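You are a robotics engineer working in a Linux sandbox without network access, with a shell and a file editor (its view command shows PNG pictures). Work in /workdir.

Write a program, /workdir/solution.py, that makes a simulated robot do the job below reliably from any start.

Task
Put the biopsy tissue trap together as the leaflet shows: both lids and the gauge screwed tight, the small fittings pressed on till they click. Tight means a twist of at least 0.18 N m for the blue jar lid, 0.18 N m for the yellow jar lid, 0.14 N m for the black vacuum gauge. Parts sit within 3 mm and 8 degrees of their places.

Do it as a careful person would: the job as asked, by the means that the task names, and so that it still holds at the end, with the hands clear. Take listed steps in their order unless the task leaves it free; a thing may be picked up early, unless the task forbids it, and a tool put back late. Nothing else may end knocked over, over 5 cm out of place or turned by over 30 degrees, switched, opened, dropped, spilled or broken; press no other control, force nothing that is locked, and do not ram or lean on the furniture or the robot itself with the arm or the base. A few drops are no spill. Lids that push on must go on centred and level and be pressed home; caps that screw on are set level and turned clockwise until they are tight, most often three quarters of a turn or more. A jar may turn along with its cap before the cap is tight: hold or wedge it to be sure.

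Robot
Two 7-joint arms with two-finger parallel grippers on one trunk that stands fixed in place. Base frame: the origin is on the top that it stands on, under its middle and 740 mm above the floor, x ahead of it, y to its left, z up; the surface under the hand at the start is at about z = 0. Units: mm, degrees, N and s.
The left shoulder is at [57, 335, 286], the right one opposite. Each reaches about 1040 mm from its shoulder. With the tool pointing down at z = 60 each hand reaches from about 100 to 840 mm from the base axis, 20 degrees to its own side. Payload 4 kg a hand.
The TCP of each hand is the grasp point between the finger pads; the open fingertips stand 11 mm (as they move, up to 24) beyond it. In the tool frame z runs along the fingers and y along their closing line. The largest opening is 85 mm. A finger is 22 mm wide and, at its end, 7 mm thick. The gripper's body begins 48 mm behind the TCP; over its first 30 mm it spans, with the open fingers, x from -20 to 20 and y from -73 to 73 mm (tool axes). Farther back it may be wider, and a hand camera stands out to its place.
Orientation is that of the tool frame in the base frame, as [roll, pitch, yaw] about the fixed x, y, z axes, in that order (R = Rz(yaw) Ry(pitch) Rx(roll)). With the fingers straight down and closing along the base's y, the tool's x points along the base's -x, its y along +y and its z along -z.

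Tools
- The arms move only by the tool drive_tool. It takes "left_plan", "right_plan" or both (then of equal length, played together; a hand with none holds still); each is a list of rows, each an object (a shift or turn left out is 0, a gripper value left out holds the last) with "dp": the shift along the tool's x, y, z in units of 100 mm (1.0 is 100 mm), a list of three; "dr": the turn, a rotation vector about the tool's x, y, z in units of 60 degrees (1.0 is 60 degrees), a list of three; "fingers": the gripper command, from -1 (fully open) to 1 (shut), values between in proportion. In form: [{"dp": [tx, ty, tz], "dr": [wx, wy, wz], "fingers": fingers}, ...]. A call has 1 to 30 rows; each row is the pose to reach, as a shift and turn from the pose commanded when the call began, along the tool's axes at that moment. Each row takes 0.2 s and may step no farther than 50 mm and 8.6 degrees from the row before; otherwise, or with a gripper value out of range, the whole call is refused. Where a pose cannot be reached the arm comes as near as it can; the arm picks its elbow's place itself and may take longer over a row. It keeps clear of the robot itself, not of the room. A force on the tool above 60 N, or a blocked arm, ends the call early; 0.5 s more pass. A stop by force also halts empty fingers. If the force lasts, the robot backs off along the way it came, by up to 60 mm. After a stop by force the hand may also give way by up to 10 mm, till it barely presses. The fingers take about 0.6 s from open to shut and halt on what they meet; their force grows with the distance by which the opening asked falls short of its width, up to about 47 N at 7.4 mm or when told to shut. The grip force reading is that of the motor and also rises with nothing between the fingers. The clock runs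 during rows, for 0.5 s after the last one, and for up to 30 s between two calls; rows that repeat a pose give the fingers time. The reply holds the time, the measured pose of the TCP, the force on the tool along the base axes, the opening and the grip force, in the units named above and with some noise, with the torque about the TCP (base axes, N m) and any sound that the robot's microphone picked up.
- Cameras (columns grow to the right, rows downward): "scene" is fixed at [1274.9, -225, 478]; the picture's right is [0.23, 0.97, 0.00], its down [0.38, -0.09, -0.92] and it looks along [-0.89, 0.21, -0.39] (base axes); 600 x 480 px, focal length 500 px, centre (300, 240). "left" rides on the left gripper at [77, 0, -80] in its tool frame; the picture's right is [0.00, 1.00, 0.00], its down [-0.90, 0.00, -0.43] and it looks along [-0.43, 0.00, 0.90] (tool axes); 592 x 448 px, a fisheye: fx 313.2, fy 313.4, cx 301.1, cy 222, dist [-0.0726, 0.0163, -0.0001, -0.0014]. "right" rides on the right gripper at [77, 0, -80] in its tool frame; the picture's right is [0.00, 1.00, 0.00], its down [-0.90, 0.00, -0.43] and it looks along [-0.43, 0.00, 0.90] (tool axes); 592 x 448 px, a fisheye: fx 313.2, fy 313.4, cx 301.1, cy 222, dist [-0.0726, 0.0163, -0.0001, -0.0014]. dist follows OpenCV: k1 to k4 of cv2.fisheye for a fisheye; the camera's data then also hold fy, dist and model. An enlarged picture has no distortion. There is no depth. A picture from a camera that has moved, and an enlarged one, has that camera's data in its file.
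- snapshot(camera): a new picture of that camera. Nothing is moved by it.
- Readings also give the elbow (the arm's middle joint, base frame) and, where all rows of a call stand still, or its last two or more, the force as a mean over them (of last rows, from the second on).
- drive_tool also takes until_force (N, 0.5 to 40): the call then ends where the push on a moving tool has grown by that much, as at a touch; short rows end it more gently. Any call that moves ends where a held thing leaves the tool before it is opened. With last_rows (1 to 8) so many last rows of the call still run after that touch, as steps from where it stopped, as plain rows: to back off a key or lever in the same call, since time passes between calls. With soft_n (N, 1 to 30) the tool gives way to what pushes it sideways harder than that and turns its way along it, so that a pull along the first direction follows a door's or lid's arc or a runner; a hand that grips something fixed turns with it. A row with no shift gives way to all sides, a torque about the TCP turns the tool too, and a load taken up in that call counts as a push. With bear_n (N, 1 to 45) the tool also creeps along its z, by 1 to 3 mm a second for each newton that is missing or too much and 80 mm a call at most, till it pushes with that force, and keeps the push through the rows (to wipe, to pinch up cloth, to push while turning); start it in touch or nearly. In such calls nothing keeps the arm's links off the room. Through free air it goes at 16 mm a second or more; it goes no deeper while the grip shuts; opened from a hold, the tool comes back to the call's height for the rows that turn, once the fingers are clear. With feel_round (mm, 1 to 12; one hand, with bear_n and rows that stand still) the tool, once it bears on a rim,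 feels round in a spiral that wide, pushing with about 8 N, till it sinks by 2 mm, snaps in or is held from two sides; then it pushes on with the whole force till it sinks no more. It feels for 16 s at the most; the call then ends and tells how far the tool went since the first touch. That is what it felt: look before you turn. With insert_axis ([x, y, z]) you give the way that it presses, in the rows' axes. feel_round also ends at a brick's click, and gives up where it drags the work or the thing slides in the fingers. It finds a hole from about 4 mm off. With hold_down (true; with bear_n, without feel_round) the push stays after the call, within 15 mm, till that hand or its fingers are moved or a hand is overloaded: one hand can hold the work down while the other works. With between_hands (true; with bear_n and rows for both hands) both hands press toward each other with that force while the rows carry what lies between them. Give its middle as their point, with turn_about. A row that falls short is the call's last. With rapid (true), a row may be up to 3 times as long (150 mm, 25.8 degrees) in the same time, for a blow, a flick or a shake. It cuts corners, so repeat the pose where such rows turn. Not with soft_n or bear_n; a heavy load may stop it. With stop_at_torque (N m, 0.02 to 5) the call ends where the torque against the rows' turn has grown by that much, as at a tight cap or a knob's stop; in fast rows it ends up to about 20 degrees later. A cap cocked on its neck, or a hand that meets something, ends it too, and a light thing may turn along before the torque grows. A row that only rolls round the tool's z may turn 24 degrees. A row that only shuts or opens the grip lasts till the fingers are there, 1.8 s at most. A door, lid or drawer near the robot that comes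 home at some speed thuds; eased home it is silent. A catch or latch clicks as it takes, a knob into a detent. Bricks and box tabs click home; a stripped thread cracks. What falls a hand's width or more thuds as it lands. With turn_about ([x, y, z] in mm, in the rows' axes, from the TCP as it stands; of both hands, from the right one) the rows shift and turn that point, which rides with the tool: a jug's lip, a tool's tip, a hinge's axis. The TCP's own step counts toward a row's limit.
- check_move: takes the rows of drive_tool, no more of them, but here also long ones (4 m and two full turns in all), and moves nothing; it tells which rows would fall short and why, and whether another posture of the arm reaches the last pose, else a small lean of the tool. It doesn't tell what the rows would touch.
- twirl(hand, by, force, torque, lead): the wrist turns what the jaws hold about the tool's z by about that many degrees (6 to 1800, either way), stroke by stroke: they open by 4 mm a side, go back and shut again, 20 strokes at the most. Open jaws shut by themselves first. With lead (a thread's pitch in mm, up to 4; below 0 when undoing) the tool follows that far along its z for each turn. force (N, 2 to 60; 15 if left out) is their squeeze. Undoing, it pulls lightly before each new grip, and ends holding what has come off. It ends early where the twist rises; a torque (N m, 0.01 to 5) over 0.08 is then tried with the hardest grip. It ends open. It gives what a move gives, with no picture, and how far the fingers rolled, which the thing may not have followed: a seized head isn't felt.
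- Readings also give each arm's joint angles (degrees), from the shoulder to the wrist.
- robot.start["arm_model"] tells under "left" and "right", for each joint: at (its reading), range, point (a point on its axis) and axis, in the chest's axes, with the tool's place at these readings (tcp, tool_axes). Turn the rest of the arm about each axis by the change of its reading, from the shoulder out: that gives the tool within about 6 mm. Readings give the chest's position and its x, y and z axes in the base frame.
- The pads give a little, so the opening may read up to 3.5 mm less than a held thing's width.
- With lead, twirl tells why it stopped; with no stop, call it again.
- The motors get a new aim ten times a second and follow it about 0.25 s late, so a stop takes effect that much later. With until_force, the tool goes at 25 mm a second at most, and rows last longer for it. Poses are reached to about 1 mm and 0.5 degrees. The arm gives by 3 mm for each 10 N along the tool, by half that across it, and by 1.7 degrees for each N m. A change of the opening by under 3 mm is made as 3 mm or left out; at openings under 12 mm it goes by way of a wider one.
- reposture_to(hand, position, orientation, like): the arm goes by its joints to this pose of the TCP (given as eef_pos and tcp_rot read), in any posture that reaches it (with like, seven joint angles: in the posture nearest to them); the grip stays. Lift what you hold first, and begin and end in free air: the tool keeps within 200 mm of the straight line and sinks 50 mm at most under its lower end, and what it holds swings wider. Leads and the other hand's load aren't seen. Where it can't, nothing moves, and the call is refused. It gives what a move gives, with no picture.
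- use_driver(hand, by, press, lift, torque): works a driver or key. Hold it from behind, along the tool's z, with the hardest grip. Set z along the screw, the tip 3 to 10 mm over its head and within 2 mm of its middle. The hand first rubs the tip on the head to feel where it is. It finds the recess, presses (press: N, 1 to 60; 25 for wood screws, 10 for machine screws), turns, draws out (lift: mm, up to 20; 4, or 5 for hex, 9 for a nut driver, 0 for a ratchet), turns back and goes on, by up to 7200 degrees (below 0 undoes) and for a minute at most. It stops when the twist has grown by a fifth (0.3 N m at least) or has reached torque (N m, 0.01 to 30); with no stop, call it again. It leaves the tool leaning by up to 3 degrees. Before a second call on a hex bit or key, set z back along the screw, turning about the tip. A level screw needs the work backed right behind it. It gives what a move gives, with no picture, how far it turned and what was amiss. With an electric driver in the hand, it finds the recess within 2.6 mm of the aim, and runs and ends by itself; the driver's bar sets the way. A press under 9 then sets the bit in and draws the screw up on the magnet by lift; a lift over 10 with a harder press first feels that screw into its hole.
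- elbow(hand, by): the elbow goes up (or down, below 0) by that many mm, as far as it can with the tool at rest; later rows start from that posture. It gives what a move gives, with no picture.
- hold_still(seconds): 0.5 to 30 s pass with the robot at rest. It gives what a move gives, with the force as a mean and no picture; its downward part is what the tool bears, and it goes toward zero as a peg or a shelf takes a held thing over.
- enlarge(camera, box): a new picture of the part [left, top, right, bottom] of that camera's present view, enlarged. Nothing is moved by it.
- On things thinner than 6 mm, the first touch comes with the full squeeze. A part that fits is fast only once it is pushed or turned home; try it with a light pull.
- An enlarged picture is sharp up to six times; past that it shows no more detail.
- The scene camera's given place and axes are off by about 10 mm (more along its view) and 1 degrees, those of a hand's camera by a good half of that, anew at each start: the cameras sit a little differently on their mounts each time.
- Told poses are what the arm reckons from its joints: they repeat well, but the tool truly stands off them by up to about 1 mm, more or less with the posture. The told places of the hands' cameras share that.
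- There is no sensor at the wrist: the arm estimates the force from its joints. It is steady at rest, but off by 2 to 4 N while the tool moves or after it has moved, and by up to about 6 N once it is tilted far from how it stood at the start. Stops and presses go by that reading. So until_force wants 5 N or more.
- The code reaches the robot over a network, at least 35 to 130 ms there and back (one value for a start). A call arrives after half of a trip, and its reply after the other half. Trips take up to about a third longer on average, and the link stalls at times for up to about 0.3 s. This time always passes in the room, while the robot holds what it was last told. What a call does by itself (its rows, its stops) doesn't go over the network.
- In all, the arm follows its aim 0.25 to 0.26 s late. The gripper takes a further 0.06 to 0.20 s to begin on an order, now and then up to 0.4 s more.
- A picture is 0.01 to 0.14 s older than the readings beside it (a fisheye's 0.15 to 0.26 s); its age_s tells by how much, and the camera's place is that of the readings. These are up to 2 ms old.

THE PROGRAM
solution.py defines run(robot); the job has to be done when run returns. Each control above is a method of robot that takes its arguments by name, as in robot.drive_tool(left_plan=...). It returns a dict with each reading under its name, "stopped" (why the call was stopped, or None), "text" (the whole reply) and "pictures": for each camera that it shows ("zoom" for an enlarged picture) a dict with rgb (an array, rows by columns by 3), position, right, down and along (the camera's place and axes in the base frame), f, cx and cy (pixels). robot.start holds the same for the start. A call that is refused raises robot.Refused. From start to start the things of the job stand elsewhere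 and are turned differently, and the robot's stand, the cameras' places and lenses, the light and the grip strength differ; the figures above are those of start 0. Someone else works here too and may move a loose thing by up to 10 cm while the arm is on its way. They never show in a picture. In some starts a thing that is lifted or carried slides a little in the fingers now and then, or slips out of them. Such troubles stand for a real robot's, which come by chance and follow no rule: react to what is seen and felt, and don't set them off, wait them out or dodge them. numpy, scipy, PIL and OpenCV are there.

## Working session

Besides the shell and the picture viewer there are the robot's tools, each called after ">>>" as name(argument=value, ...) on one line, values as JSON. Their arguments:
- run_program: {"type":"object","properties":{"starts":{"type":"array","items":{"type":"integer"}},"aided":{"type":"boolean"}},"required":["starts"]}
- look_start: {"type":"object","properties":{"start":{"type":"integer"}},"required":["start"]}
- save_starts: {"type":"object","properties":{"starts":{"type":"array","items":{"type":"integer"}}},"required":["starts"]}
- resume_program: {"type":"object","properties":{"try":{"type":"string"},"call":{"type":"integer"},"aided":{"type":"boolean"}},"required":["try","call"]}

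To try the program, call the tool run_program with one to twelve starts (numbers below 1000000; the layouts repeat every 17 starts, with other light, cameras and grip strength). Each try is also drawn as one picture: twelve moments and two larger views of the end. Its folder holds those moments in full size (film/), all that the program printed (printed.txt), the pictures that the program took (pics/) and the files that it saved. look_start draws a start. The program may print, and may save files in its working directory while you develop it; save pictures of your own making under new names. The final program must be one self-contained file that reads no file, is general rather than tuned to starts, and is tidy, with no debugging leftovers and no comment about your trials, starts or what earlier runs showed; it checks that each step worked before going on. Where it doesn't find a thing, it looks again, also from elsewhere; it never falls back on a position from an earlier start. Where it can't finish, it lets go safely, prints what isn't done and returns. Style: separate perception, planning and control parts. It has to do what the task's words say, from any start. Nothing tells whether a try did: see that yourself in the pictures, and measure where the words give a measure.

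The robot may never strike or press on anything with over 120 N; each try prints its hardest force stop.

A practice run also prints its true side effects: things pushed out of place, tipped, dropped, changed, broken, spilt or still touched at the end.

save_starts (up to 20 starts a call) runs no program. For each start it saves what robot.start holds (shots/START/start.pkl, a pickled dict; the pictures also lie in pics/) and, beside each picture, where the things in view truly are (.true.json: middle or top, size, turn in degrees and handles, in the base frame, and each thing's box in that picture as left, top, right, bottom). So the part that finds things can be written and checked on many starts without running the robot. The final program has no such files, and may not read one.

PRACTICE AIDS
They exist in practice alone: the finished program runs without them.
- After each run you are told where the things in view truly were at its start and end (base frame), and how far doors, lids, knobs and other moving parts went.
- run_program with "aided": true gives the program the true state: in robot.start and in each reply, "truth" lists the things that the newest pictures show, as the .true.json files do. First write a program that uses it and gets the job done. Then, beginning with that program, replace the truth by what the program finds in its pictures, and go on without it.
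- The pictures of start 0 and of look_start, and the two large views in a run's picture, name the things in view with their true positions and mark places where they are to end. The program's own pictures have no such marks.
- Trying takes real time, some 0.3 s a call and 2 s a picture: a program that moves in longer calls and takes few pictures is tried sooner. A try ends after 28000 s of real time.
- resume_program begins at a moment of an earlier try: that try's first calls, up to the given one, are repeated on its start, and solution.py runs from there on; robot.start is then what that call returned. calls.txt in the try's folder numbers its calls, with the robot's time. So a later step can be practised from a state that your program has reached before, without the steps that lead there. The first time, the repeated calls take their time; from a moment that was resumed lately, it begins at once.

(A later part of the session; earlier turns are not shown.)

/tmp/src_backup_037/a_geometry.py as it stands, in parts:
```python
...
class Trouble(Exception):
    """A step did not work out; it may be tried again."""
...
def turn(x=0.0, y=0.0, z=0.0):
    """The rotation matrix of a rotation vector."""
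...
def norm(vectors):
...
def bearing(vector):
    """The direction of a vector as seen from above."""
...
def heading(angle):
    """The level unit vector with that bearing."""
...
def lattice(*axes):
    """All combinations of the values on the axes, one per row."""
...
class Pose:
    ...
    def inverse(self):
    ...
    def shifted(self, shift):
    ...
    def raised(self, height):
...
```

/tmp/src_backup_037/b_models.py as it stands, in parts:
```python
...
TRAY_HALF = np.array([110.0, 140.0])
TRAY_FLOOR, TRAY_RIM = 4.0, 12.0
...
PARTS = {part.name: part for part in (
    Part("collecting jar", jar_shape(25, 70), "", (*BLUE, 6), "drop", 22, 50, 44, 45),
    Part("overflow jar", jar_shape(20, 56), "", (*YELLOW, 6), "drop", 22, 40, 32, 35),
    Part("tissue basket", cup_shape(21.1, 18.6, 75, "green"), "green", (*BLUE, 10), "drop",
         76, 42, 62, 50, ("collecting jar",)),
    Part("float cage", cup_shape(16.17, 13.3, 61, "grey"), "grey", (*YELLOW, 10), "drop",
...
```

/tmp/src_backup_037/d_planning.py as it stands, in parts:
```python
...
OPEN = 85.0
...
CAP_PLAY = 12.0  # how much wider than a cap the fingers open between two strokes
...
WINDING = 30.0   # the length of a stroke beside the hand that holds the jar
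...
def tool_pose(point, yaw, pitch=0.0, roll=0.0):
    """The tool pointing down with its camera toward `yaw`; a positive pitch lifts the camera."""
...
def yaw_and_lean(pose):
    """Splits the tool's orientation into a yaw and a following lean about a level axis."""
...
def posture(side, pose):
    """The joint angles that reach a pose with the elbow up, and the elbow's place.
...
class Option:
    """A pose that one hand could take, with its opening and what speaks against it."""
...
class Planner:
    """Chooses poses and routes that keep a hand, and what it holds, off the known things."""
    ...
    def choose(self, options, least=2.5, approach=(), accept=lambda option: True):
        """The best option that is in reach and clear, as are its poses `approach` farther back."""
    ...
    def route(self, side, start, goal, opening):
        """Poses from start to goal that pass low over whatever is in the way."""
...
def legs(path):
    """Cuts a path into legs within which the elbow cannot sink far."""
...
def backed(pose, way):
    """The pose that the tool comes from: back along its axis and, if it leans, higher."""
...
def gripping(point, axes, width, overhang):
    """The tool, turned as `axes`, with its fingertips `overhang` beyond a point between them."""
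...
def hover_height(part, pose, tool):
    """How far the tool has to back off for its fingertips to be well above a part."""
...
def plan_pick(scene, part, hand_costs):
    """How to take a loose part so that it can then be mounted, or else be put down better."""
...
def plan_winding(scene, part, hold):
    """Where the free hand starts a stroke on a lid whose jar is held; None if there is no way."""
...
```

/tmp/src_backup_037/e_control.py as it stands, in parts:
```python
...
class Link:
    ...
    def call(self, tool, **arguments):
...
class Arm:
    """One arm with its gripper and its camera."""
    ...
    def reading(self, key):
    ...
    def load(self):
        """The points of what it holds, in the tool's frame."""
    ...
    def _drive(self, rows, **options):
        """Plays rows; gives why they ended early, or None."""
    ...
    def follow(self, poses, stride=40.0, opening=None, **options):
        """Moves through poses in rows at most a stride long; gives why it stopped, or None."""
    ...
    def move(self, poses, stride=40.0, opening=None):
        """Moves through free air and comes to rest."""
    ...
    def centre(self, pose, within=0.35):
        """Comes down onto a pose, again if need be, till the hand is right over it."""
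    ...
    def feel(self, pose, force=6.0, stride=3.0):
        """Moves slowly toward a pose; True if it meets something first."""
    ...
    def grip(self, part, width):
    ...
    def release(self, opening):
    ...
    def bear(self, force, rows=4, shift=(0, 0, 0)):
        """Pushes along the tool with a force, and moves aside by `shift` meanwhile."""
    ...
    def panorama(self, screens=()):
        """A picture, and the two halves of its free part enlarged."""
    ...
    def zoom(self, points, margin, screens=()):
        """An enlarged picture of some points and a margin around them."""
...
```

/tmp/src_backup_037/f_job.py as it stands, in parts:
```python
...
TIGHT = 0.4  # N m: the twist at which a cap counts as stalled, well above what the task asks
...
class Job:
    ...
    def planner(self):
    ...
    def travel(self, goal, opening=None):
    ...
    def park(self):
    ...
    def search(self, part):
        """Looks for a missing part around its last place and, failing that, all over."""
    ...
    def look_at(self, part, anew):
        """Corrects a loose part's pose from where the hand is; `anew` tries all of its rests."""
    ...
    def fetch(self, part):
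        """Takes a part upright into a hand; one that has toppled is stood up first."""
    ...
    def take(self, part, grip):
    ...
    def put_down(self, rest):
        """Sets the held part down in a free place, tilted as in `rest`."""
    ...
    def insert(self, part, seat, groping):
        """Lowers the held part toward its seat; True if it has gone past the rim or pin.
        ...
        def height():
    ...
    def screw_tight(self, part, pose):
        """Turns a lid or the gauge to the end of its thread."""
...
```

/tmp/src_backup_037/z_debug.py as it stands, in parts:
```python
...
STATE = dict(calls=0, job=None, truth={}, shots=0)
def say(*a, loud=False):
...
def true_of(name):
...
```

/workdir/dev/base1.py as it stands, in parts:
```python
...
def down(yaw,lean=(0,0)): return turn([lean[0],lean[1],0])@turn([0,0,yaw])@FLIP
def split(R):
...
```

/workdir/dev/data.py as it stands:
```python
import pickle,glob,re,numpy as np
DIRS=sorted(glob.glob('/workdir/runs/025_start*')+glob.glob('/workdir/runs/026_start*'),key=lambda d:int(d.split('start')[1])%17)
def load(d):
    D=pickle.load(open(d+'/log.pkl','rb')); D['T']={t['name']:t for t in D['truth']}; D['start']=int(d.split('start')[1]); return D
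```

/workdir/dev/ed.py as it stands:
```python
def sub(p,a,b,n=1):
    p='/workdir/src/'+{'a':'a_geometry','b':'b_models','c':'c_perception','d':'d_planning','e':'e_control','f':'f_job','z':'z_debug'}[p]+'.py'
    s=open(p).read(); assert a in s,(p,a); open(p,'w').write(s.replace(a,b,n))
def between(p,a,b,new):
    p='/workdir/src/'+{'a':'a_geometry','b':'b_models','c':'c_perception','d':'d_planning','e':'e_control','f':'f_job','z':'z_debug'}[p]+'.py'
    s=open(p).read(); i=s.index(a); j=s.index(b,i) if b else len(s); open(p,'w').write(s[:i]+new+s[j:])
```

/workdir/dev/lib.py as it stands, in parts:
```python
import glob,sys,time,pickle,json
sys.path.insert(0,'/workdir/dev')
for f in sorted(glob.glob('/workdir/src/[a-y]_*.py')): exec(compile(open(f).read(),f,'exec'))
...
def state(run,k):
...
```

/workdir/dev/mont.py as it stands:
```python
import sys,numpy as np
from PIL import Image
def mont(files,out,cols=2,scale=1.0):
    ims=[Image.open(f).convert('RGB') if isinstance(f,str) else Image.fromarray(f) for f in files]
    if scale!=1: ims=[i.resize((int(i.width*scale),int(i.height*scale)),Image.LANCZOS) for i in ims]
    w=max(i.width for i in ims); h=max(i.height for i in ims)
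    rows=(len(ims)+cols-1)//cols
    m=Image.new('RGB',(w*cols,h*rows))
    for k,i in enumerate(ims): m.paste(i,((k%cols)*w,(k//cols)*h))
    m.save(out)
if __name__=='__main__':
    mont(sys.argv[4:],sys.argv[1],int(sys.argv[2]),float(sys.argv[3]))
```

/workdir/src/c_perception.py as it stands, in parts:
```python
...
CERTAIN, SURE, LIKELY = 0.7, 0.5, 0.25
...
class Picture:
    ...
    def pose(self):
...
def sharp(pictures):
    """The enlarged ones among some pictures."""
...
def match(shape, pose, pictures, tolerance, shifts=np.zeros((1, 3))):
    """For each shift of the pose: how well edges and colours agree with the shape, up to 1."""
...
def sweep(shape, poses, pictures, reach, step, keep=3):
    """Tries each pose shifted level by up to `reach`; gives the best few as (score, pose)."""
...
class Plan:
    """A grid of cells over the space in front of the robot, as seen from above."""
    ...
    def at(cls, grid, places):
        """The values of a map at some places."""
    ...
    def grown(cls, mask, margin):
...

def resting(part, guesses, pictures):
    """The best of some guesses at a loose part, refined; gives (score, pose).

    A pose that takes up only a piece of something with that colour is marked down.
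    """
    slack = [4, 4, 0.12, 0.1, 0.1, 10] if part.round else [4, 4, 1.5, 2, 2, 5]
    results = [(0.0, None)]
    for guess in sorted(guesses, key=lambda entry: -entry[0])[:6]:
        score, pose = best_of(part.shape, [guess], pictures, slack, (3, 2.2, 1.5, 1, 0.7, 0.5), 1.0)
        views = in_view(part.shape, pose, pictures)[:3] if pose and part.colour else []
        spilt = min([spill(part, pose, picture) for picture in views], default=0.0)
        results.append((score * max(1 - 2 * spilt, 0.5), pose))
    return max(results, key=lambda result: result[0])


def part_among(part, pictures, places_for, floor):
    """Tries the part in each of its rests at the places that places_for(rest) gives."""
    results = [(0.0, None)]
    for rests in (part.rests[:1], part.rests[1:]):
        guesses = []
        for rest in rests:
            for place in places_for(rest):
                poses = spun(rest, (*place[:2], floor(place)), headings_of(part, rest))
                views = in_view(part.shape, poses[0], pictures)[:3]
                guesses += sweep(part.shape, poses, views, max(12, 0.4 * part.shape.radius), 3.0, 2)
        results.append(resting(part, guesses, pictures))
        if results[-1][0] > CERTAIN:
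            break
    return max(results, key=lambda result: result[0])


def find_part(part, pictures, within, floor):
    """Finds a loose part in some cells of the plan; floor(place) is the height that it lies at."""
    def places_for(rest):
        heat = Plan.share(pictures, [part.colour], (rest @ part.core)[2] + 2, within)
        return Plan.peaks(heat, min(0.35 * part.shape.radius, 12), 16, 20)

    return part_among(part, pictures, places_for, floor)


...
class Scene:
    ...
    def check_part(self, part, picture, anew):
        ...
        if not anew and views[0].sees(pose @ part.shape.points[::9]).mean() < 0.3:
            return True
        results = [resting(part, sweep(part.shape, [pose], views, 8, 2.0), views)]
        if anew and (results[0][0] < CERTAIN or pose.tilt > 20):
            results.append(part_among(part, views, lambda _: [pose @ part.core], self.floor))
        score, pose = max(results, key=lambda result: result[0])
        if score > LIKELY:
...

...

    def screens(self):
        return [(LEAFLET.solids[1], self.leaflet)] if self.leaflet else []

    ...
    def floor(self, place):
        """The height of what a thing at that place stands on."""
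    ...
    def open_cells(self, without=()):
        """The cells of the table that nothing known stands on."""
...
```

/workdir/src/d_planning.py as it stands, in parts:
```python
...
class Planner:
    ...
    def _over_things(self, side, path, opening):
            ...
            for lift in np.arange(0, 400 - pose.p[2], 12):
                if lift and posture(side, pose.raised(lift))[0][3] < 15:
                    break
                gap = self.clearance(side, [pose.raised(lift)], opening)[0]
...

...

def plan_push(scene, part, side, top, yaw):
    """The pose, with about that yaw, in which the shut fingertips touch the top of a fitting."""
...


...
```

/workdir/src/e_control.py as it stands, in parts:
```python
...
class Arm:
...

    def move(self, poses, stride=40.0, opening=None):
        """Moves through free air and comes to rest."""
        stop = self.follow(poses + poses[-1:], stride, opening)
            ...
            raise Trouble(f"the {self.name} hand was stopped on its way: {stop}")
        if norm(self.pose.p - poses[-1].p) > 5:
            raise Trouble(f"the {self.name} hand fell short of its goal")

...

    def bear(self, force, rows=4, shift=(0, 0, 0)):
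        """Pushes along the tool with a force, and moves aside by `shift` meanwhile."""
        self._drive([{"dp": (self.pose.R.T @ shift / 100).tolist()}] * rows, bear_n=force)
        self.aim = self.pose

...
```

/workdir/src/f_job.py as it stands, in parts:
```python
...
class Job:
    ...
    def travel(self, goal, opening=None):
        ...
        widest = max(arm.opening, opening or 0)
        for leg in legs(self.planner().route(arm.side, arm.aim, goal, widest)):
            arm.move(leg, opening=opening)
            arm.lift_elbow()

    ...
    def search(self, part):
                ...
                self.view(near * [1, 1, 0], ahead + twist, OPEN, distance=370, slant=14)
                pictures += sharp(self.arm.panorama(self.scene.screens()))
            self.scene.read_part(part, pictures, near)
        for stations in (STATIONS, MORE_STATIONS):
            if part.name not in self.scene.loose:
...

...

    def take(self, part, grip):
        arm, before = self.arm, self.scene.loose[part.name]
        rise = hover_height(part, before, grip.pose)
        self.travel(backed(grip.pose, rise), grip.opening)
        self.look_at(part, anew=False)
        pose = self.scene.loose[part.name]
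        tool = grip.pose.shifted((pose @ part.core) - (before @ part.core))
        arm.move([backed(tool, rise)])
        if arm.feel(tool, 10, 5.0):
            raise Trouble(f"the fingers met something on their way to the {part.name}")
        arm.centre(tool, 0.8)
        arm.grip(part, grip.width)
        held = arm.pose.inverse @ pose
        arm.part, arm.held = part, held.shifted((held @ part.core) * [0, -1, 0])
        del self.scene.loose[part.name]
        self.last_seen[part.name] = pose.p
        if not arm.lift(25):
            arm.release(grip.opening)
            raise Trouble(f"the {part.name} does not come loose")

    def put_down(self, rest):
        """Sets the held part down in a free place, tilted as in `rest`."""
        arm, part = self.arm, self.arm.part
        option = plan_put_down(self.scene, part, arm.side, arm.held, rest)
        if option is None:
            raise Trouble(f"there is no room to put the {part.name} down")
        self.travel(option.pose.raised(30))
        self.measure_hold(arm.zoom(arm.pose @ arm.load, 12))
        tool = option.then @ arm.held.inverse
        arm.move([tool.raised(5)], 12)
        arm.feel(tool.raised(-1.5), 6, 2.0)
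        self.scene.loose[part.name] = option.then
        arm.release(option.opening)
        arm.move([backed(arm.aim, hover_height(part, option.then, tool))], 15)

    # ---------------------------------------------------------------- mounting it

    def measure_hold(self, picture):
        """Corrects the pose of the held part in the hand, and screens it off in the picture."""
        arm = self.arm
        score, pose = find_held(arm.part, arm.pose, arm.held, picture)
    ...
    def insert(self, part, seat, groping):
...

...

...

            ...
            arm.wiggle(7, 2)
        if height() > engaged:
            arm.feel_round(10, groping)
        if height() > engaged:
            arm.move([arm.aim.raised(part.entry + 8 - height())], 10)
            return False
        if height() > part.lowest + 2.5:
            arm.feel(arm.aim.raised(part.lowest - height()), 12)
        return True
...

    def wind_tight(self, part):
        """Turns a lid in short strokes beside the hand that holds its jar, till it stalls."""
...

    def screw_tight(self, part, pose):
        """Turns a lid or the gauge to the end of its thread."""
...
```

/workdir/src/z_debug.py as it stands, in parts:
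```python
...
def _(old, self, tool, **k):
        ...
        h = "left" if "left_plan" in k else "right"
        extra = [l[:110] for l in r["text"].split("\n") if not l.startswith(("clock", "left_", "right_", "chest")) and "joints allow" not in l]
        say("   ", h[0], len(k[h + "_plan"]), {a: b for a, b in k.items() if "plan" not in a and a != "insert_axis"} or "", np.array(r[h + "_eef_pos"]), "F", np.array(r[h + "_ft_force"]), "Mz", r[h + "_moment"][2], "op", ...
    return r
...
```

```bash
cd /workdir && cat runs/033_start2/printed.txt | head; grep -h "REL vacuum gauge down" runs/03[4-7]*/log.txt | sed 's/.*REL//' | awk '{print $7}' | xargs; sed -n 1,125p src/a_geometry.py
```

```text
[]
2 3 -14 1 0 0
"""Puts the biopsy tissue trap together with a two-armed robot.

The file has five parts: geometry, models of the things, perception, planning and control,
followed by the job that ties them together. Units are mm, degrees and N throughout.
"""
from collections import Counter
from contextlib import contextmanager
from copy import copy
from dataclasses import dataclass, replace
from functools import cached_property, lru_cache
from itertools import groupby

import cv2
import numpy as np
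from scipy.optimize import least_squares
from scipy.spatial import ConvexHull, cKDTree
from scipy.spatial.distance import cdist
from scipy.spatial.transform import Rotation


class Trouble(Exception):
    """A step did not work out; it may be tried again."""


# ======================================================================================
# Geometry
# ======================================================================================

UP = np.array([0.0, 0.0, 1.0])


def turn(x=0.0, y=0.0, z=0.0):
    """The rotation matrix of a rotation vector."""
    return Rotation.from_rotvec([x, y, z], degrees=True).as_matrix()


def turn_of(matrix):
    """The rotation vector of a rotation matrix."""
    return Rotation.from_matrix(matrix).as_rotvec(degrees=True)


def wrap(angle):
    return (angle + 180.0) % 360.0 - 180.0


def norm(vectors):
    return np.linalg.norm(vectors, axis=-1)


def unit(vectors):
    return vectors / (norm(vectors)[..., None] + 1e-12)


def bearing(vector):
    """The direction of a vector as seen from above."""
    return np.degrees(np.arctan2(vector[1], vector[0]))


def heading(angle):
    """The level unit vector with that bearing."""
    return turn(z=angle)[:, 0]


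def lattice(*axes):
    """All combinations of the values on the axes, one per row."""
    return np.stack(np.meshgrid(*axes, indexing="ij"), -1).reshape(-1, len(axes)).astype(float)


def spread(low, high, step):
    """The middles of equal pieces, at most a step long, that fill an interval."""
    count = max(1, int(np.ceil((high - low) / step)))
    return low + (high - low) * (np.arange(count) + 0.5) / count


class Pose:
    """A rigid placement with rotation R and position p; `@` applies it to poses or points."""

    def __init__(self, R=None, p=(0, 0, 0)):
        self.R = np.eye(3) if R is None else np.array(R, float)
        self.p = np.array(p, float)

    def __matmul__(self, other):
        if isinstance(other, Pose):
            return Pose(self.R @ other.R, self.R @ other.p + self.p)
        return np.asarray(other, float) @ self.R.T + self.p

    @property
    def inverse(self):
        return Pose(self.R.T, -self.R.T @ self.p)

    @property
    def axis(self):
        return self.R[:, 2]

    @property
    def tilt(self):
        """The angle between the z axis and the vertical."""
        return np.degrees(np.arccos(np.clip(self.R[2, 2], -1, 1)))

    def shifted(self, shift):
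        return Pose(self.R, self.p + shift)

    def raised(self, height):
        return self.shifted(height * UP)

    def turned(self, rotation, about):
        """This pose, turned about a point of the outer frame."""
        return Pose(rotation @ self.R, about + rotation @ (self.p - about))

    def nudged(self, change, about=(0, 0, 0)):
        """This pose after a shift and a turn (six numbers) in its own axes."""
        return self @ Pose().turned(turn(*change[3:]), np.array(about, float)).shifted(change[:3])


class Lathe:
    """A solid of revolution; its profile lists (radius, height, colour of the next stretch)."""

    GRAIN = 0.1

    def __init__(self, profile, pose=Pose(), clear=False, smooth=()):
        self.profile = np.array([corner[:2] for corner in profile], float)
        self.colours = [corner[2] if len(corner) > 2 else None for corner in profile]
        self.pose, self.clear = pose, clear
        self.creases = [corner for k, corner in enumerate(self.profile)
                        if corner[0] > 0 and k not in smooth]
```

```bash
cd /workdir && sed -n 125,260p src/a_geometry.py
```

```text
                        if corner[0] > 0 and k not in smooth]

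    def stretches(self):
        return zip(self.profile, self.profile[1:], self.colours)

    @staticmethod
    def _swept(radius, height, angle):
        return np.stack(np.broadcast_arrays(
            radius * np.cos(angle), radius * np.sin(angle), height), -1)

    def outline(self, eye, step):
        """Points on the creases and silhouettes seen from the eye, and their directions."""
        eye = self.pose.inverse @ eye
        points, tangents = [np.zeros((0, 3))], [np.zeros((0, 3))]
        for radius, height in self.creases:
            angles = spread(0, 2 * np.pi, min(step / radius, 0.8))
            points.append(self._swept(radius, height, angles))
            tangents.append(self._swept(1, 0, angles + np.pi / 2))
        for (r0, z0), (r1, z1), _ in self.stretches():
            if z1 - z0 < 1.5:
                continue
            slope = (r1 - r0) / (z1 - z0)
            cosine = (r0 + slope * (eye[2] - z0)) / (norm(eye[:2]) + 1e-9)
            heights = spread(z0, z1, step)
            for side in (-1, 1) if abs(cosine) < 1 else ():
                angle = np.arctan2(eye[1], eye[0]) + side * np.arccos(cosine)
                points.append(self._swept(r0 + slope * (heights - z0), heights, angle))
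                tangents.append(self._swept(slope + 0 * heights, 1, angle))
        return self.pose @ np.vstack(points), np.vstack(tangents) @ self.pose.R.T

    def skin(self, step):
        """Patches of surface points, each with its normals and its colour."""
        for start, end, colour in self.stretches():
            along = unit(end - start)
            for way in spread(0, norm(end - start), step):
                radius, height = start + way * along
                angles = spread(0, 2 * np.pi, step / max(radius, 1))
                yield (self.pose @ self._swept(radius, height, angles),
                       self._swept(along[1], -along[0], angles) @ self.pose.R.T, colour)

    @cached_property
    def _section(self):
        corners = np.vstack([self.profile, self.profile[[-1, 0]] * [0, 1] - [1, 0]])
        corners = np.round((corners - [0, self.profile[:, 1].min() - 1]) / self.GRAIN)
        section = np.zeros(corners.max(0)[::-1].astype(int) + 5, np.uint8)
        cv2.fillPoly(section, [corners.astype(np.int32)], 1)
        return cv2.erode(section, np.ones((3, 3))) > 0

    def blocks(self, points, eye):
        """Whether this solid lies between each point and the eye."""
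        points, eye = self.pose.inverse @ points, self.pose.inverse @ eye
        rays, size = unit(eye - points), norm(self.profile).max()
        hidden = (norm(np.cross(points, rays)) < size) & (not self.clear)
        points, rays = points[hidden], rays[hidden]
        first = np.maximum(-(points * rays).sum(1, keepdims=True) - size, 0)
        ways = first + np.r_[np.arange(0.4, 4, 0.5), np.arange(4, 2 * size, 1.8)]
        ways = np.minimum(ways, norm(eye - points)[:, None])
        probes = points[:, None] + rays[:, None] * ways[..., None]
        rows = (probes[..., 2] - self.profile[:, 1].min() + 1) / self.GRAIN + 0.5
        columns = np.hypot(probes[..., 0], probes[..., 1]) / self.GRAIN + 0.5
        height, width = self._section.shape
        hidden[hidden] = self._section[np.clip(rows, 0, height - 1).astype(int),
                                       np.minimum(columns, width - 1).astype(int)].any(1)
        return hidden


class Block:
    """A cuboid, given by its extent along each of its axes."""

    def __init__(self, x, y, z, colour=None, pose=Pose()):
        self.low, self.high = np.sort(np.array([x, y, z], float)).T
        self.colour, self.pose = colour, pose

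    @property
    def corners(self):
        return self.pose @ lattice(*zip(self.low, self.high))

    def _grid(self, step, spanned, ends):
        return lattice(*[spread(self.low[k], self.high[k], step) if k in spanned else ends(k)
                         for k in range(3)])

    def outline(self, eye, step):
        edges = [self._grid(step, [k], lambda j: [self.low[j], self.high[j]]) for k in range(3)]
        tangents = np.repeat(self.pose.R.T, [len(edge) for edge in edges], axis=0)
        return self.pose @ np.vstack(edges), tangents

    def skin(self, step):
        for k in range(3):
            for side, end in ((-1, self.low[k]), (1, self.high[k])):
                face = self._grid(step, {0, 1, 2} - {k}, lambda _: [end])
                yield self.pose @ face, face * 0 + side * self.pose.R[:, k], self.colour

    def blocks(self, points, eye):
        points, eye = self.pose.inverse @ points, self.pose.inverse @ eye
        rays = eye - points + 1e-9
        near, far = (self.low + 0.1 - points) / rays, (self.high - 0.1 - points) / rays
        return (np.maximum(np.minimum(near, far).max(-1), 0)
                < np.minimum(np.maximum(near, far).min(-1), 1))


class Shape:
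    """A rigid thing made of lathes and blocks. `grain` is the spacing of its sample points."""

    def __init__(self, *solids, grain=2.5):
        self.solids, self.grain = solids, grain
        patches = [patch for solid in solids for patch in solid.skin(grain)]
        self.points = np.vstack([patch[0] for patch in patches])
        self.normals = np.vstack([patch[1] for patch in patches])
        self.colours = np.concatenate([[patch[2] or ""] * len(patch[0]) for patch in patches])
        self.middle = (self.points.min(0) + self.points.max(0)) / 2
        self.height = self.points[:, 2].max()
        self.radius = norm(self.points - self.middle).max()

    def blocks(self, points, eye):
        return np.any([solid.blocks(points, eye) for solid in self.solids], axis=0)

    def outline(self, eye, step):
        """The edge points that the shape does not hide itself, and their directions."""
        points, tangents = map(np.vstack, zip(*[s.outline(eye, step) for s in self.solids]))
        shown = ~self.blocks(points, eye)
        return points[shown], tangents[shown]

    def coloured_spots(self, eye, count=90):
        """Some surface points of known colour that face the eye, and their colours."""
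        facing = (unit(eye - self.points) * self.normals).sum(1) > 0.35
        chosen = np.flatnonzero(facing & (self.colours != ""))
        chosen = chosen[::max(1, len(chosen) // count)]
        chosen = chosen[~self.blocks(self.points[chosen], eye)]
        return self.points[chosen], self.colours[chosen]
```

```bash
cd /workdir && python3 - <<'E'
import re,glob,numpy as np
out=[]
for f in sorted(glob.glob('runs/03[57]*/log.txt')):
    L=open(f).read().split('\n')
    for i,l in enumerate(L):
        if '] take ' in l:
            seq=[x for x in L[i:i+30] if re.match(r'\[\d+ \d+\]     [lr] ',x)]
            ops=[float(re.search(r' op (\S+)',x)[1]) for x in seq]
            k=[j for j,x in enumerate(seq) if 'until_force' in x]
            if not k: continue
            g=[j for j in range(k[0]+1,len(seq)-2) if ops[j]<ops[j-1]-3]
            if not g: continue
            F=[float(re.search(r'F \[(.*?)\]',x)[1].split()[2]) for x in seq[g[0]:g[0]+3]]
            out.append((F[1]-min(F[0],0),F[2]-min(F[0],0),F,f[5:16],l[:60]))
a=np.array([o[:2] for o in out]); print(len(a),np.percentile(a,[0,1,5,25,50,75,100],axis=0).round(1).T)
for o in sorted(out,key=lambda o:o[0]+o[1])[:8]: print(o[2:],)
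E
```

```text
297 [[-7.6 -3.2 -1.9 -0.9 -0.2  0.5  3. ]
 [-8.9 -2.4 -1.7 -0.7  0.   0.8  3.8]]
([0.4, -7.6, -8.9], '035_start51', '[521 932] take air filter right yaw 110 lean 0 op 56 None')
([-0.7, -3.6, -4.8], '037_start66', '[592 1094] take link pipe left yaw -0 lean 10 op 32 None')
([0.4, -2.8, -3.2], '035_start54', '[165 299] take float cage right yaw 0 lean 0 op 52 None')
([-1.4, -4.6, -3.1], '037_start65', '[167 313] take tissue basket right yaw 0 lean 0 op 62 None')
([0.0, -3.8, -1.0], '035_start58', '[111 208] take overflow jar right yaw 0 lean 0 op 60 None')
([-3.1, -5.3, -5.2], '037_start65', '[853 1499] take silencer right yaw 30 lean 0 op 38 None')
([-1.1, -3.5, -2.9], '035_start54', '[550 986] take vacuum gauge right yaw 0 lean 0 op 58 None')
([1.3, -3.7, -0.4], '035_start58', '[467 816] take air filter right yaw 52 lean 0 op 56 then 90')
```

```bash
cd /workdir && python3 - <<'E'
import sys; sys.path.insert(0,'/workdir/dev')
from ed import *
# ---- perception
sub('c','''def part_among(part, pictures, places_for, floor):
    """Tries the part in each of its rests at the places that places_for(rest) gives."""''',
'''def part_among(part, pictures, places_for, floor, within):
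    """Tries the part in each of its rests at the places that places_for(rest) gives.

    floor(place) is the height that it lies at; its core has to be over the cells `within`.
    """''')
sub('c','''        results.append(resting(part, guesses, pictures))
        if results[-1][0] > CERTAIN:''','''        guesses = [guess for guess in guesses if Plan.at(within, guess[1] @ part.core)]
        results.append(resting(part, guesses, pictures))
        if results[-1][0] > CERTAIN:''')
sub('c','''    """Finds a loose part in some cells of the plan; floor(place) is the height that it lies at."""''',
'''    """Finds a loose part in some cells of the plan; gives (score, pose)."""''')
sub('c','''    return part_among(part, pictures, places_for, floor)''','''    return part_among(part, pictures, places_for, floor, Plan.grown(within, 4))''')
sub('c','''def resting(part, guesses, pictures):
    """The best of some guesses at a loose part, refined; gives (score, pose).

    A pose that takes up only a piece of something with that colour is marked down.
    """''','''def resting(part, guesses, pictures, wary=True):
    """The best of some guesses at a loose part, refined; gives (score, pose).

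    If `wary`, a pose that takes up only a piece of something with that colour is marked down.
    """''')
sub('c','''[:3] if pose and part.colour else []''','''[:3] if pose and wary and part.colour else []''')
sub('c','''        results = [resting(part, sweep(part.shape, [pose], views, 8, 2.0), views)]
        if anew and (results[0][0] < CERTAIN or pose.tilt > 20):
            results.append(part_among(part, views, lambda _: [pose @ part.core], self.floor))
''','''        results = [resting(part, sweep(part.shape, [pose], views, 8, 2.0), views, wary=anew)]
        if anew and (results[0][0] < CERTAIN or pose.tilt > 20):
            results.append(part_among(part, views, lambda _: [pose @ part.core], self.floor,
                                      Plan.grown(self.open_cells([part.name, "stand"]), 4)))
''')
sub('c','''    def screens(self):''','''    def tray_caught_on(self, part):
        """The tray whose rim a loose part sits on, so that it may cling to it; or None."""
        points = self.loose[part.name] @ part.shape.points
        low = points[points[:, 2] < TRAY_RIM]
        for tray in self.trays:
            beyond = (np.abs(tray.inverse @ low)[:, :2] - TRAY_HALF).max(1)
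            if (cdist(low[beyond > 0], low[beyond < -3]) < 6).any():
                return tray
        return None

    def screens(self):''')
# ---- planning
sub('d','''                if lift and posture(side, pose.raised(lift))[0][3] < 15:
                    break''','''                bend, _, flex = posture(side, pose.raised(lift))[0][3:6]
                if lift and (bend < 15 or flex > 112):
                    break''')
sub('d','''def plan_push(scene''','''def plan_steadying(scene, tray, hold):
    """Where the free hand's shut fingertips can press a tray down, close to the other hand."""
    options = []
    for x, y, yaw, lean in lattice(np.arange(-90, 91, 15), np.arange(-120, 121, 15),
                                   np.arange(0, 360, 30), [0, 20]):
        point = tray @ (x, y, TRAY_FLOOR + lean / 5)
        away = (point - hold.pose.p) * [1, 1, 0]
        if 60 < norm(away) < 190:
            axes = tool_pose(point, yaw).turned(turn(*lean * heading(bearing(away) + 90)), point)
            options.append(Option(-hold.side, gripping(point, axes, 0, 0), 0, norm(away) / 15))
    best = Planner(scene, hold=hold).choose(options, 10, approach=(20, 45))
    if best is None:
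        raise Trouble("there is no room to hold the tray down")
    return best.pose


def plan_push(scene''')
# ---- control
sub('e','''    def move(self, poses, stride=40.0, opening=None):
        """Moves through free air and comes to rest."""''','''    def move(self, poses, stride=40.0, opening=None, within=5.0):
        """Moves through free air and comes to rest, at most `within` from the last pose."""''')
sub('e','''        if norm(self.pose.p - poses[-1].p) > 5:''','''        if norm(self.pose.p - poses[-1].p) > within:''')
sub('e','''    def bear(self, force, rows=4, shift=(0, 0, 0)):''','''    def bear(self, force, rows=4, shift=(0, 0, 0), **options):''')
sub('e','''        self._drive([{"dp": (self.pose.R.T @ shift / 100).tolist()}] * rows, bear_n=force)
''','''        row = {"dp": (self.pose.R.T @ shift / 100).tolist()}
        self._drive([row] * rows, bear_n=force, **options)
''')
# ---- job
sub('f','''        for leg in legs(self.planner().route(arm.side, arm.aim, goal, widest)):
            arm.move(leg, opening=opening)
''','''        route = legs(self.planner().route(arm.side, arm.aim, goal, widest))
        for leg in route:
            arm.move(leg, opening=opening, within=5 if leg is route[-1] else 40)
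''')
sub('f','''                pictures += sharp(self.arm.panorama(self.scene.screens()))
''','''                pictures += sharp(self.arm.panorama(self.scene.screens()))
                pictures.append(self.zoom(np.array([near * [1, 1, 0]]), 90))
''')
sub('f','''        held = arm.pose.inverse @ pose
        arm.part''','''        held, tray = arm.pose.inverse @ pose, self.scene.tray_caught_on(part)
        arm.part''')
sub('f','''        if not arm.lift(25):
            arm.release(grip.opening)
            raise Trouble(f"the {part.name} does not come loose")
''','''        with self.tray_held(tray) if tray else nullcontext():
            loose = arm.lift(25)
        if not loose:
            arm.release(grip.opening)
            raise Trouble(f"the {part.name} does not come loose")

    @contextmanager
    def tray_held(self, tray):
        """Has the free hand press a tray down beside the hand at work."""
        worker, holder = self.arm, self.arms[-self.arm.side]

        def beside_worker(step, *arguments):
            self.arm, self.hold = holder, Option(worker.side, worker.pose, OPEN, width=worker.width)
            try:
                return step(*arguments)
            finally:
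                self.arm, self.hold = worker, None

        tool = beside_worker(lambda: plan_steadying(self.scene, tray, self.hold))
        try:
            beside_worker(self.travel, backed(tool, 40), 0)
            holder.feel(tool.raised(-6), 6)
            holder.bear(35, 6, hold_down=True)
            yield
        finally:
            holder.follow([backed(holder.pose, 40)], 15)
            beside_worker(self.park)
''')
sub('a','import contextmanager','import contextmanager, nullcontext')
sub('f','''        if height() > engaged:
            arm.move([arm.aim.raised(part.entry + 8 - height())], 10)
            return False
        if height() > part.lowest + 2.5:
            arm.feel(arm.aim.raised(part.lowest - height()), 12)
        return True
''','''        if part.lowest + 2.5 < height() <= engaged:
            arm.feel(arm.aim.raised(part.lowest - height()), 12)
        if height() > min(engaged, part.lowest + 8):
            arm.move([arm.aim.raised(part.entry + 8 - height())], 10)
            return False
        return True
''')
between('f','    def wind_tight(self','    def screw_tight(self','''    def wind(self, part, start):
        """Turns a lid by one stroke at most, till the hand on its jar feels the twist.

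        Gives how far it went.
        """
        arm, holder = self.arm, self.arms[self.hold.side]
        arm.move([start])
        arm.grip(part, part.width)
        at_rest = holder.reading("moment")[2]
        for angle in np.linspace(0, WINDING, 6)[1:]:
            poses = [start.turned(turn(z=back - angle), self.hold.then.p) for back in (4, 2, 0)]
            if arm.follow(poses, stop_at_torque=3 * TIGHT):
                break
            if at_rest - holder.reading("moment")[2] > TIGHT:
                break
        arm.release(part.width + CAP_PLAY)
        return angle

    def wind_tight(self, part):
        """Turns a lid in short strokes beside the hand that holds its jar, till it stalls."""
        arm, start = self.arm, plan_winding(self.scene, part, self.hold)
        opening, turned, stalls = part.width + CAP_PLAY, 0.0, 0
        try:
            self.travel(backed(start, 45), opening)
            if arm.feel(start, 10, 5.0):
                raise Trouble(f"the fingers met something on their way to the {part.name}")
            while stalls < 3:
                if turned > 360 * part.turns + 60:
                    raise Trouble(f"the {part.name} does not get tight")
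                went = self.wind(part, start)
                turned, stalls = turned + went, (stalls + 1) * (went < WINDING / 2)
        finally:
            arm.release(opening)
            arm.follow([backed(arm.aim, 45)], 15)
            self.park()

''')
sub('z','''"Mz", r[h + "_moment"][2], "op"''','''"Mz", r[h + "_moment"][2], *(["other", np.array(r[o + "_ft_force"]), r[o + "_moment"][2]] if STATE["job"].hold or STATE.get("both") else []), "op"''')
sub('z','''        extra = [''','''        o = "right" if h == "left" else "left"
        extra = [''')
E
cat > src/z_exp.py <<'E'
RESUME = "/workdir/runs/037_start66/state_00.pkl"
def experiment(job):
    part = PARTS["link pipe"]; STATE["both"] = True
    for a in job.arms.values(): a.aim = a.pose
    def lift(self, height):
        start = self.aim
        for k in range(1, 9):
            self.follow([start.raised(2.5 * k)] * 3); job.link.call("snapshot", camera="scene")
            say("LIFT", k, self.pose.p[2] - start.p[2], self.reading("ft_force"), job.arms[-self.side].reading("ft_force"), true_of("fittings tray")["centre"], true_of("link pipe")["centre"], loud=True)
            if self.reading("ft_force")[2] < -30: break
        return self.reading("ft_force")[2] > -5
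    Arm.lift = lift
    try: job.fetch(part)
    except Trouble as t: print(t)
    print(job.link.sounds)
E
cat > /tmp/t7.py <<'E'
import sys,os; sys.path.insert(0,'/workdir/dev')
from lib import *
for run in sorted(os.listdir('/workdir/runs')):
    if run[:3] in('034','035','036','037') and os.path.exists(f'/workdir/runs/{run}/state_00.pkl'):
        sc,d=state(run,0)
        for n in sc.loose:
            tray=sc.tray_caught_on(PARTS[n])
            if tray:
                print(run,n,sc.loose[n].tilt,d['calls'])
                for costs in ({1:0,-1:9},{1:9,-1:0}):
                    g=plan_pick(sc,PARTS[n],costs); t=time.time(); pose=sc.loose.pop(n)
                    try: p=plan_steadying(sc,tray,g); print('  ',g.side,g.pose.p,p.p,yaw_and_lean(p),norm((p.p-g.pose.p)[:2]),tray.inverse@p.p,time.time()-t)
                    except Trouble as e: print(e,time.time()-t)
                    sc.loose[n]=pose
E
python3 /tmp/t7.py; cat build.sh
```

```text
037_start66 link pipe 0.44366763521267816 81
   1 [299.02 352.01  55.47] [321.8  253.67  30.54] (np.float64(-30.00000000000003), array([19.48,  4.51, -0.  ])) 100.94406843257448 [ -7.04 -85.79  30.54] 0.6122314929962158
there is no room to hold the tray down 1.7272121906280518
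#!/bin/sh
# build.sh [debug [exp]]
cd /workdir; cat src/[a-y]_*.py > solution.py
for t in "$@"; do cat src/z_$t.py >> solution.py; done
python3 -m py_compile solution.py && wc -l solution.pyTraceback (most recent call last):
  File "/tmp/t7.py", line 6, in <module>
    for n in sc.loose:
             ^^^^^^^^
RuntimeError: dictionary keys changed during iteration
```

```bash
cd /workdir && python3 - <<'E'
import sys; sys.path.insert(0,'/workdir/dev')
from ed import *
between('f','    def take(self, part, grip):','    def put_down(self','''    def take(self, part, grip):
        """Grips a loose part and lifts it a little."""
        arm, before = self.arm, self.scene.loose[part.name]
        rise = hover_height(part, before, grip.pose)
        self.travel(backed(grip.pose, rise), grip.opening)
        self.look_at(part, anew=False)
        pose, tray = self.scene.loose[part.name], self.scene.tray_caught_on(part)
        tool = grip.pose.shifted((pose @ part.core) - (before @ part.core))
        steadying = tray and plan_steadying(self.scene, tray, replace(grip, pose=tool))
        arm.move([backed(tool, rise)])
        if arm.feel(tool, 10, 5.0):
            raise Trouble(f"the fingers met something on their way to the {part.name}")
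        arm.centre(tool, 0.8)
        arm.grip(part, grip.width)
        held = arm.pose.inverse @ pose
        with self.tray_held(steadying) if steadying else nullcontext():
            if not arm.lift(25):
                raise Trouble(f"the {part.name} does not come loose")
            arm.part, arm.held = part, held.shifted((held @ part.core) * [0, -1, 0])
            self.last_seen[part.name] = self.scene.loose.pop(part.name).p

    @contextmanager
    def swapped(self):
        """Puts the other hand to work for a while; the present one stays where it is."""
        arm = self.arm
        self.hold = Option(arm.side, arm.pose, arm.opening, width=arm.opening)
        self.arm = self.arms[-arm.side]
        try:
            yield self.arm
        finally:
            self.arm, self.hold = arm, None

    @contextmanager
    def tray_held(self, tool):
        """Has the other hand press a tray down with its fingertips, in the pose `tool`."""
        try:
            with self.swapped() as holder:
                self.travel(backed(tool, 40), 0)
                holder.feel(tool.raised(-6))
                holder.bear(35, 6, hold_down=True)
            yield
        finally:
            with self.swapped() as holder:
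                holder.follow([backed(holder.pose, 40)], 15)
                self.park()

''')
E
sed -i 's/for n in sc.loose:/for n in list(sc.loose):/' /tmp/t7.py; python3 /tmp/t7.py; ./build.sh debug exp; sed -n 78,84p runs/037_start66/calls.txt
```

```text
037_start66 link pipe 0.44366763521267816 81
   1 [299.02 352.01  55.47] [321.8  253.67  30.54] (np.float64(-30.00000000000003), array([19.48,  4.51, -0.  ])) 100.94406843257448 [ -7.04 -85.79  30.54] 0.6301403045654297
there is no room to hold the tray down 1.760457992553711
2562 solution.py
78 137.4 s enlarge
79 141.1 s drive_tool
80 142.7 s drive_tool
81 142.8 s enlarge
82 176.2 s drive_tool
83 179.0 s drive_tool
84 181.8 s drive_tool
```

>>> resume_program(try="037_start66", call=81, aided=true)

```text
start 66: the program ran to its end; ended at 204 s after 38 calls; force stops 0; side effects: tt link is still touched; picture: runs/038_start66/film.png
truly, at the start (base frame, mm): trap stand middle [454.0, 49.0, 16.0], turned 62.0 degrees; collecting jar middle [564.0, -249.0, 39.0], turned 132.0 degrees; overflow jar middle [498.0, -175.0, 32.0], turned 132.0 degrees; green tissue basket middle [630.0, -191.0, 42.0], turned 132.0 degrees; white float cage middle [538.0, -102.0, 35.0], turned 55.0 degrees; orange float middle [230.0, 81.0, 18.0], turned 135.0 degrees; grey link pipe middle [296.0, 351.0, 25.0], turned -180.0 degrees; blue jar lid middle [698.0, -129.0, 20.0], turned 132.0 degrees; yellow jar lid middle [634.0, -19.0, 20.0], turned 87.0 degrees; purple check valve middle [267.0, 222.0, 13.0], turned -13.0 degrees; white air filter middle [73.0, 132.0, 18.0], turned 138.0 degrees; silver hose barb middle [318.0, 191.0, 20.0], turned 135.0 degrees; black vacuum gauge middle [269.0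, 141.0, 17.0], turned 135.0 degrees; red regulator knob middle [201.0, 169.0, 13.0], turned 54.0 degrees; brass silencer middle [366.0, 250.0, 13.0], turned -132.0 degrees; trap leaflet middle [294.0, -213.0, 133.0], turned 135.0 degrees
truly, at the end (base frame, mm): trap stand middle [454.0, 49.0, 16.0], turned 62.0 degrees; collecting jar middle [564.0, -249.0, 39.0], turned 132.0 degrees; overflow jar middle [498.0, -175.0, 32.0], turned 132.0 degrees; green tissue basket middle [630.0, -191.0, 42.0], turned 132.0 degrees; white float cage middle [538.0, -102.0, 35.0], turned 55.0 degrees; orange float middle [243.0, 85.0, 22.0], turned 136.0 degrees; grey link pipe middle [300.0, 352.0, 51.0], turned 180.0 degrees; blue jar lid middle [698.0, -129.0, 20.0], turned 132.0 degrees; yellow jar lid middle [634.0, -19.0, 20.0], turned 87.0 degrees; purple check valve middle [322.0, 218.0, 22.0], turned 163.0 degrees; white air filter middle [73.0, 132.0, 18.0], turned 138.0 degrees; silver hose barb middle [328.0, 197.0, 27.0], turned 136.0 degrees; black vacuum gauge middle [280.0, 147.0, 23.0], turned 136.0 degrees; red regulator knob middle [212.0, 173.0, 25.0], turned 55.0 degrees; brass silencer middle [361.0, 164.0, 16.0], turned -36.0 degrees; trap fittings tray middle [264.0, 203.0, 17.0], turned 136.0 degrees
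[101 182] LIFT 1 0.19821614249403297 [-0.7, 9.0, -4.0] [-2.3, -15.4, 29.6] [258.0, 202.0, 6.0] [297.0, 355.0, 26.0]
[103 184] LIFT 2 2.4982161424940372 [-1.4, 18.1, -15.7] [-3.2, -18.3, 32.1] [258.0, 202.0, 7.0] [297.0, 354.0, 28.0]
[105 185] LIFT 3 7.498216142494037 [-1.6, 20.2, -15.8] [-4.3, -17.9, 32.4] [258.0, 201.0, 9.0] [297.0, 353.0, 33.0]
[107 186] LIFT 4 9.99821614249403 [-2.9, 18.8, -15.6] [-4.8, -18.7, 32.7] [258.0, 201.0, 10.0] [296.0, 353.0, 35.0]
[109 188] LIFT 5 12.198216142494033 [-5.3, 16.0, -15.6] [-4.6, -18.6, 32.0] [258.0, 201.0, 11.0] [296.0, 352.0, 38.0]
[111 189] LIFT 6 13.99821614249403 [-4.4, 10.1, -16.1] [-4.5, -17.9, 31.9] [258.0, 201.0, 11.0] [296.0, 351.0, 40.0]
[113 190] LIFT 7 16.49821614249403 [-4.1, 9.2, -17.4] [-5.0, -17.9, 33.4] [258.0, 202.0, 12.0] [296.0, 351.0, 42.0]
[115 192] LIFT 8 19.79821614249404 [-2.8, 2.9, -20.3] [-3.3, -14.3, 34.6] [259.0, 204.0, 14.0] [298.0, 352.0, 45.0]
the link pipe does not come loose
[]
```

>>> save_starts(starts=[1001,1018,1035,1052,1069,1086,1103,1120,1014,1031,1048,1011,1028,1045,1005,1022,1039,1017,1034,1013])

```text
shots/1001: start.pkl, pics/000_scene.true.json, pics/000_right.true.json, pics/000_left.true.json
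shots/1018: start.pkl, pics/000_scene.true.json, pics/000_right.true.json, pics/000_left.true.json
shots/1035: start.pkl, pics/000_scene.true.json, pics/000_right.true.json, pics/000_left.true.json
shots/1052: start.pkl, pics/000_scene.true.json, pics/000_right.true.json, pics/000_left.true.json
shots/1069: start.pkl, pics/000_scene.true.json, pics/000_right.true.json, pics/000_left.true.json
shots/1086: start.pkl, pics/000_scene.true.json, pics/000_right.true.json, pics/000_left.true.json
shots/1103: start.pkl, pics/000_scene.true.json, pics/000_right.true.json, pics/000_left.true.json
shots/1120: start.pkl, pics/000_scene.true.json, pics/000_right.true.json, pics/000_left.true.json
shots/1014: start.pkl, pics/000_scene.true.json, pics/000_right.true.json, pics/000_left.true.json
shots/1031: start.pkl, pics/000_scene.true.json, pics/000_right.true.json, pics/000_left.true.json
shots/1048: start.pkl, pics/000_scene.true.json, pics/000_right.true.json, pics/000_left.true.json
shots/1011: start.pkl, pics/000_scene.true.json, pics/000_right.true.json, pics/000_left.true.json
shots/1028: start.pkl, pics/000_scene.true.json, pics/000_right.true.json, pics/000_left.true.json
start 1045: the simulator could not run this start; take another
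shots/1005: start.pkl, pics/000_scene.true.json, pics/000_right.true.json, pics/000_left.true.json
shots/1022: start.pkl, pics/000_scene.true.json, pics/000_right.true.json, pics/000_left.true.json
shots/1039: start.pkl, pics/000_scene.true.json, pics/000_right.true.json, pics/000_left.true.json
shots/1017: start.pkl, pics/000_scene.true.json, pics/000_right.true.json, pics/000_left.true.json
shots/1034: start.pkl, pics/000_scene.true.json, pics/000_right.true.json, pics/000_left.true.json
shots/1013: start.pkl, pics/000_scene.true.json, pics/000_right.true.json, pics/000_left.true.json
```

```bash
cd /workdir && ls shots | xargs; ls shots/1001 shots/1001/pics; python3 - <<'E'
import json,glob,numpy as np,os
rows=[]
for d in glob.glob('shots/*'):
    T={}
    for f in glob.glob(d+'/**/*.true.json',recursive=True):
        j=json.load(open(f)); j=j if isinstance(j,list) else j.get('things',j)
        for t in j: T[t['name']]=t
    p=[t for n,t in T.items() if 'pipe' in n]; tr=[t for n,t in T.items() if 'fittings' in n]
    if p and tr:
        p,tr=p[0],tr[0]; s=int(os.path.basename(d)); a=np.radians(tr['yaw']); R=np.array([[np.cos(a),-np.sin(a)],[np.sin(a),np.cos(a)]]); b=np.radians(p['yaw'])
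        e=[(np.array(p['centre'][:2])+k*42*np.array([np.cos(b),np.sin(b)])-tr['centre'][:2])@R for k in(-1,1)]
        rows.append((s%17,s,p['centre'],p['tilt'],p['yaw'],tr['size'],np.round(e).tolist()))
for r in sorted(rows): print(*r)
E
```

```text
0 1 10 1001 1005 1011 1013 1014 1017 1018 1022 1028 1031 1034 1035 1039 1048 1052 1069 1086 1103 1120 12 13 14 15 16 2 3 4 5 6 7 8 9
shots/1001:
pics
start.pkl

shots/1001/pics:
000_left.json
000_left.png
000_left.true.json
000_right.json
000_right.png
000_right.true.json
000_scene.json
000_scene.png
000_scene.true.json
```

```bash
cd /workdir && head -c 900 shots/1001/pics/000_scene.true.json; python3 - <<'E'
import json,glob,numpy as np,os
rows=[]
for d in glob.glob('shots/*'):
    T={}
    for f in glob.glob(d+'/**/*.true.json',recursive=True):
        j=json.load(open(f)); j=j if isinstance(j,list) else j.get('things',j)
        for t in j: T[t['name']]=t
    p=[t for n,t in T.items() if 'pipe' in n]; s=int(os.path.basename(d))
    if p: rows.append((s%17,s,p[0]['centre'],p[0]['tilt'],p[0]['yaw'],p[0].get('foot_top_z')))
for r in sorted(rows): print(*r)
E
```

```text
{"time_s": 0.0, "things": [{"name": "trap stand", "centre": [454.0, 49.0, 16.0], "size": [200.0, 132.0, 31.0], "yaw": 62.0, "tilt": 0, "foot_top_z": [0.0, 31.0], "box": [347, 283, 417, 306]}, {"name": "collecting jar", "centre": [564.0, -249.0, 39.0], "size": [50.0, 50.0, 70.0], "yaw": 132.0, "tilt": 0, "foot_top_z": [4.0, 74.0], "box": [283, 293, 304, 326]}, {"name": "overflow jar", "centre": [498.0, -175.0, 32.0], "size": [40.0, 40.0, 56.0], "yaw": 132.0, "tilt": 0, "foot_top_z": [4.0, 60.0], "box": [305, 288, 320, 313]}, {"name": "green tissue basket", "centre": [630.0, -191.0, 42.0], "size": [42.0, 42.0, 75.0], "yaw": 132.0, "tilt": 0, "foot_top_z": [4.0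, 79.0], "box": [316, 297, 334, 332]}, {"name": "white float cage", "centre": [538.0, -102.0, 35.0], "size": [32.0, 32.0, 61.0], "yaw": 55.0, "tilt": 0, "foot_top_z": [4.0, 65.0], "box": [337, 288, 350, 314]}, {"name": "orange float",0 0 [275.0, 244.0, 24.0] 0 -164.0 [4.0, 45.0]
1 1 [283.0, 259.0, 24.0] 0 8.0 [4.0, 45.0]
2 2 [793.0, 120.0, 20.0] 0 -113.0 [0.0, 41.0]
2 1005 [793.0, 120.0, 20.0] 0 -113.0 [0.0, 41.0]
2 1022 [793.0, 120.0, 20.0] 0 -113.0 [0.0, 41.0]
2 1039 [793.0, 120.0, 20.0] 0 -113.0 [0.0, 41.0]
3 3 [338.0, 292.0, 23.0] 3 30.0 [0.0, 46.0]
4 4 [348.0, 301.0, 23.0] 3 -91.0 [0.0, 46.0]
5 5 [291.0, 331.0, 23.0] 3 -19.0 [0.0, 46.0]
6 6 [365.0, 305.0, 23.0] 3 98.0 [0.0, 46.0]
7 7 [287.0, 368.0, 23.0] 3 -76.0 [0.0, 46.0]
8 8 [279.0, 299.0, 23.0] 3 -29.0 [0.0, 46.0]
8 1011 [279.0, 298.0, 23.0] 3 -29.0 [0.0, 46.0]
8 1028 [279.0, 299.0, 23.0] 3 -29.0 [0.0, 46.0]
9 9 [287.0, 259.0, 24.0] 0 85.0 [4.0, 45.0]
10 10 [305.0, 340.0, 23.0] 3 -102.0 [0.0, 46.0]
10 1013 [305.0, 340.0, 23.0] 3 -102.0 [0.0, 46.0]
11 1014 [248.0, 314.0, 23.0] 3 71.0 [0.0, 46.0]
11 1031 [248.0, 314.0, 23.0] 3 71.0 [0.0, 46.0]
11 1048 [248.0, 314.0, 23.0] 3 71.0 [0.0, 46.0]
12 12 [226.0, 173.0, 24.0] 0 35.0 [4.0, 45.0]
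13 13 [337.0, 243.0, 24.0] 0 -48.0 [4.0, 45.0]
14 14 [305.0, 339.0, 23.0] 3 90.0 [0.0, 46.0]
14 1017 [305.0, 339.0, 23.0] 3 90.0 [0.0, 46.0]
14 1034 [305.0, 339.0, 23.0] 3 90.0 [0.0, 46.0]
15 15 [296.0, 351.0, 25.0] 0 -180.0 [5.0, 46.0]
15 1001 [296.0, 351.0, 25.0] 0 -180.0 [5.0, 46.0]
15 1018 [296.0, 351.0, 25.0] 0 180.0 [5.0, 46.0]
15 1035 [296.0, 351.0, 25.0] 0 -180.0 [5.0, 46.0]
15 1052 [296.0, 351.0, 25.0] 0 180.0 [5.0, 46.0]
15 1069 [296.0, 351.0, 25.0] 0 -180.0 [5.0, 46.0]
15 1086 [296.0, 351.0, 25.0] 0 -180.0 [5.0, 46.0]
15 1103 [296.0, 351.0, 25.0] 0 180.0 [5.0, 46.0]
15 1120 [296.0, 351.0, 25.0] 0 -180.0 [5.0, 46.0]
16 16 [328.0, 272.0, 24.0] 0 135.0 [4.0, 45.0]
```

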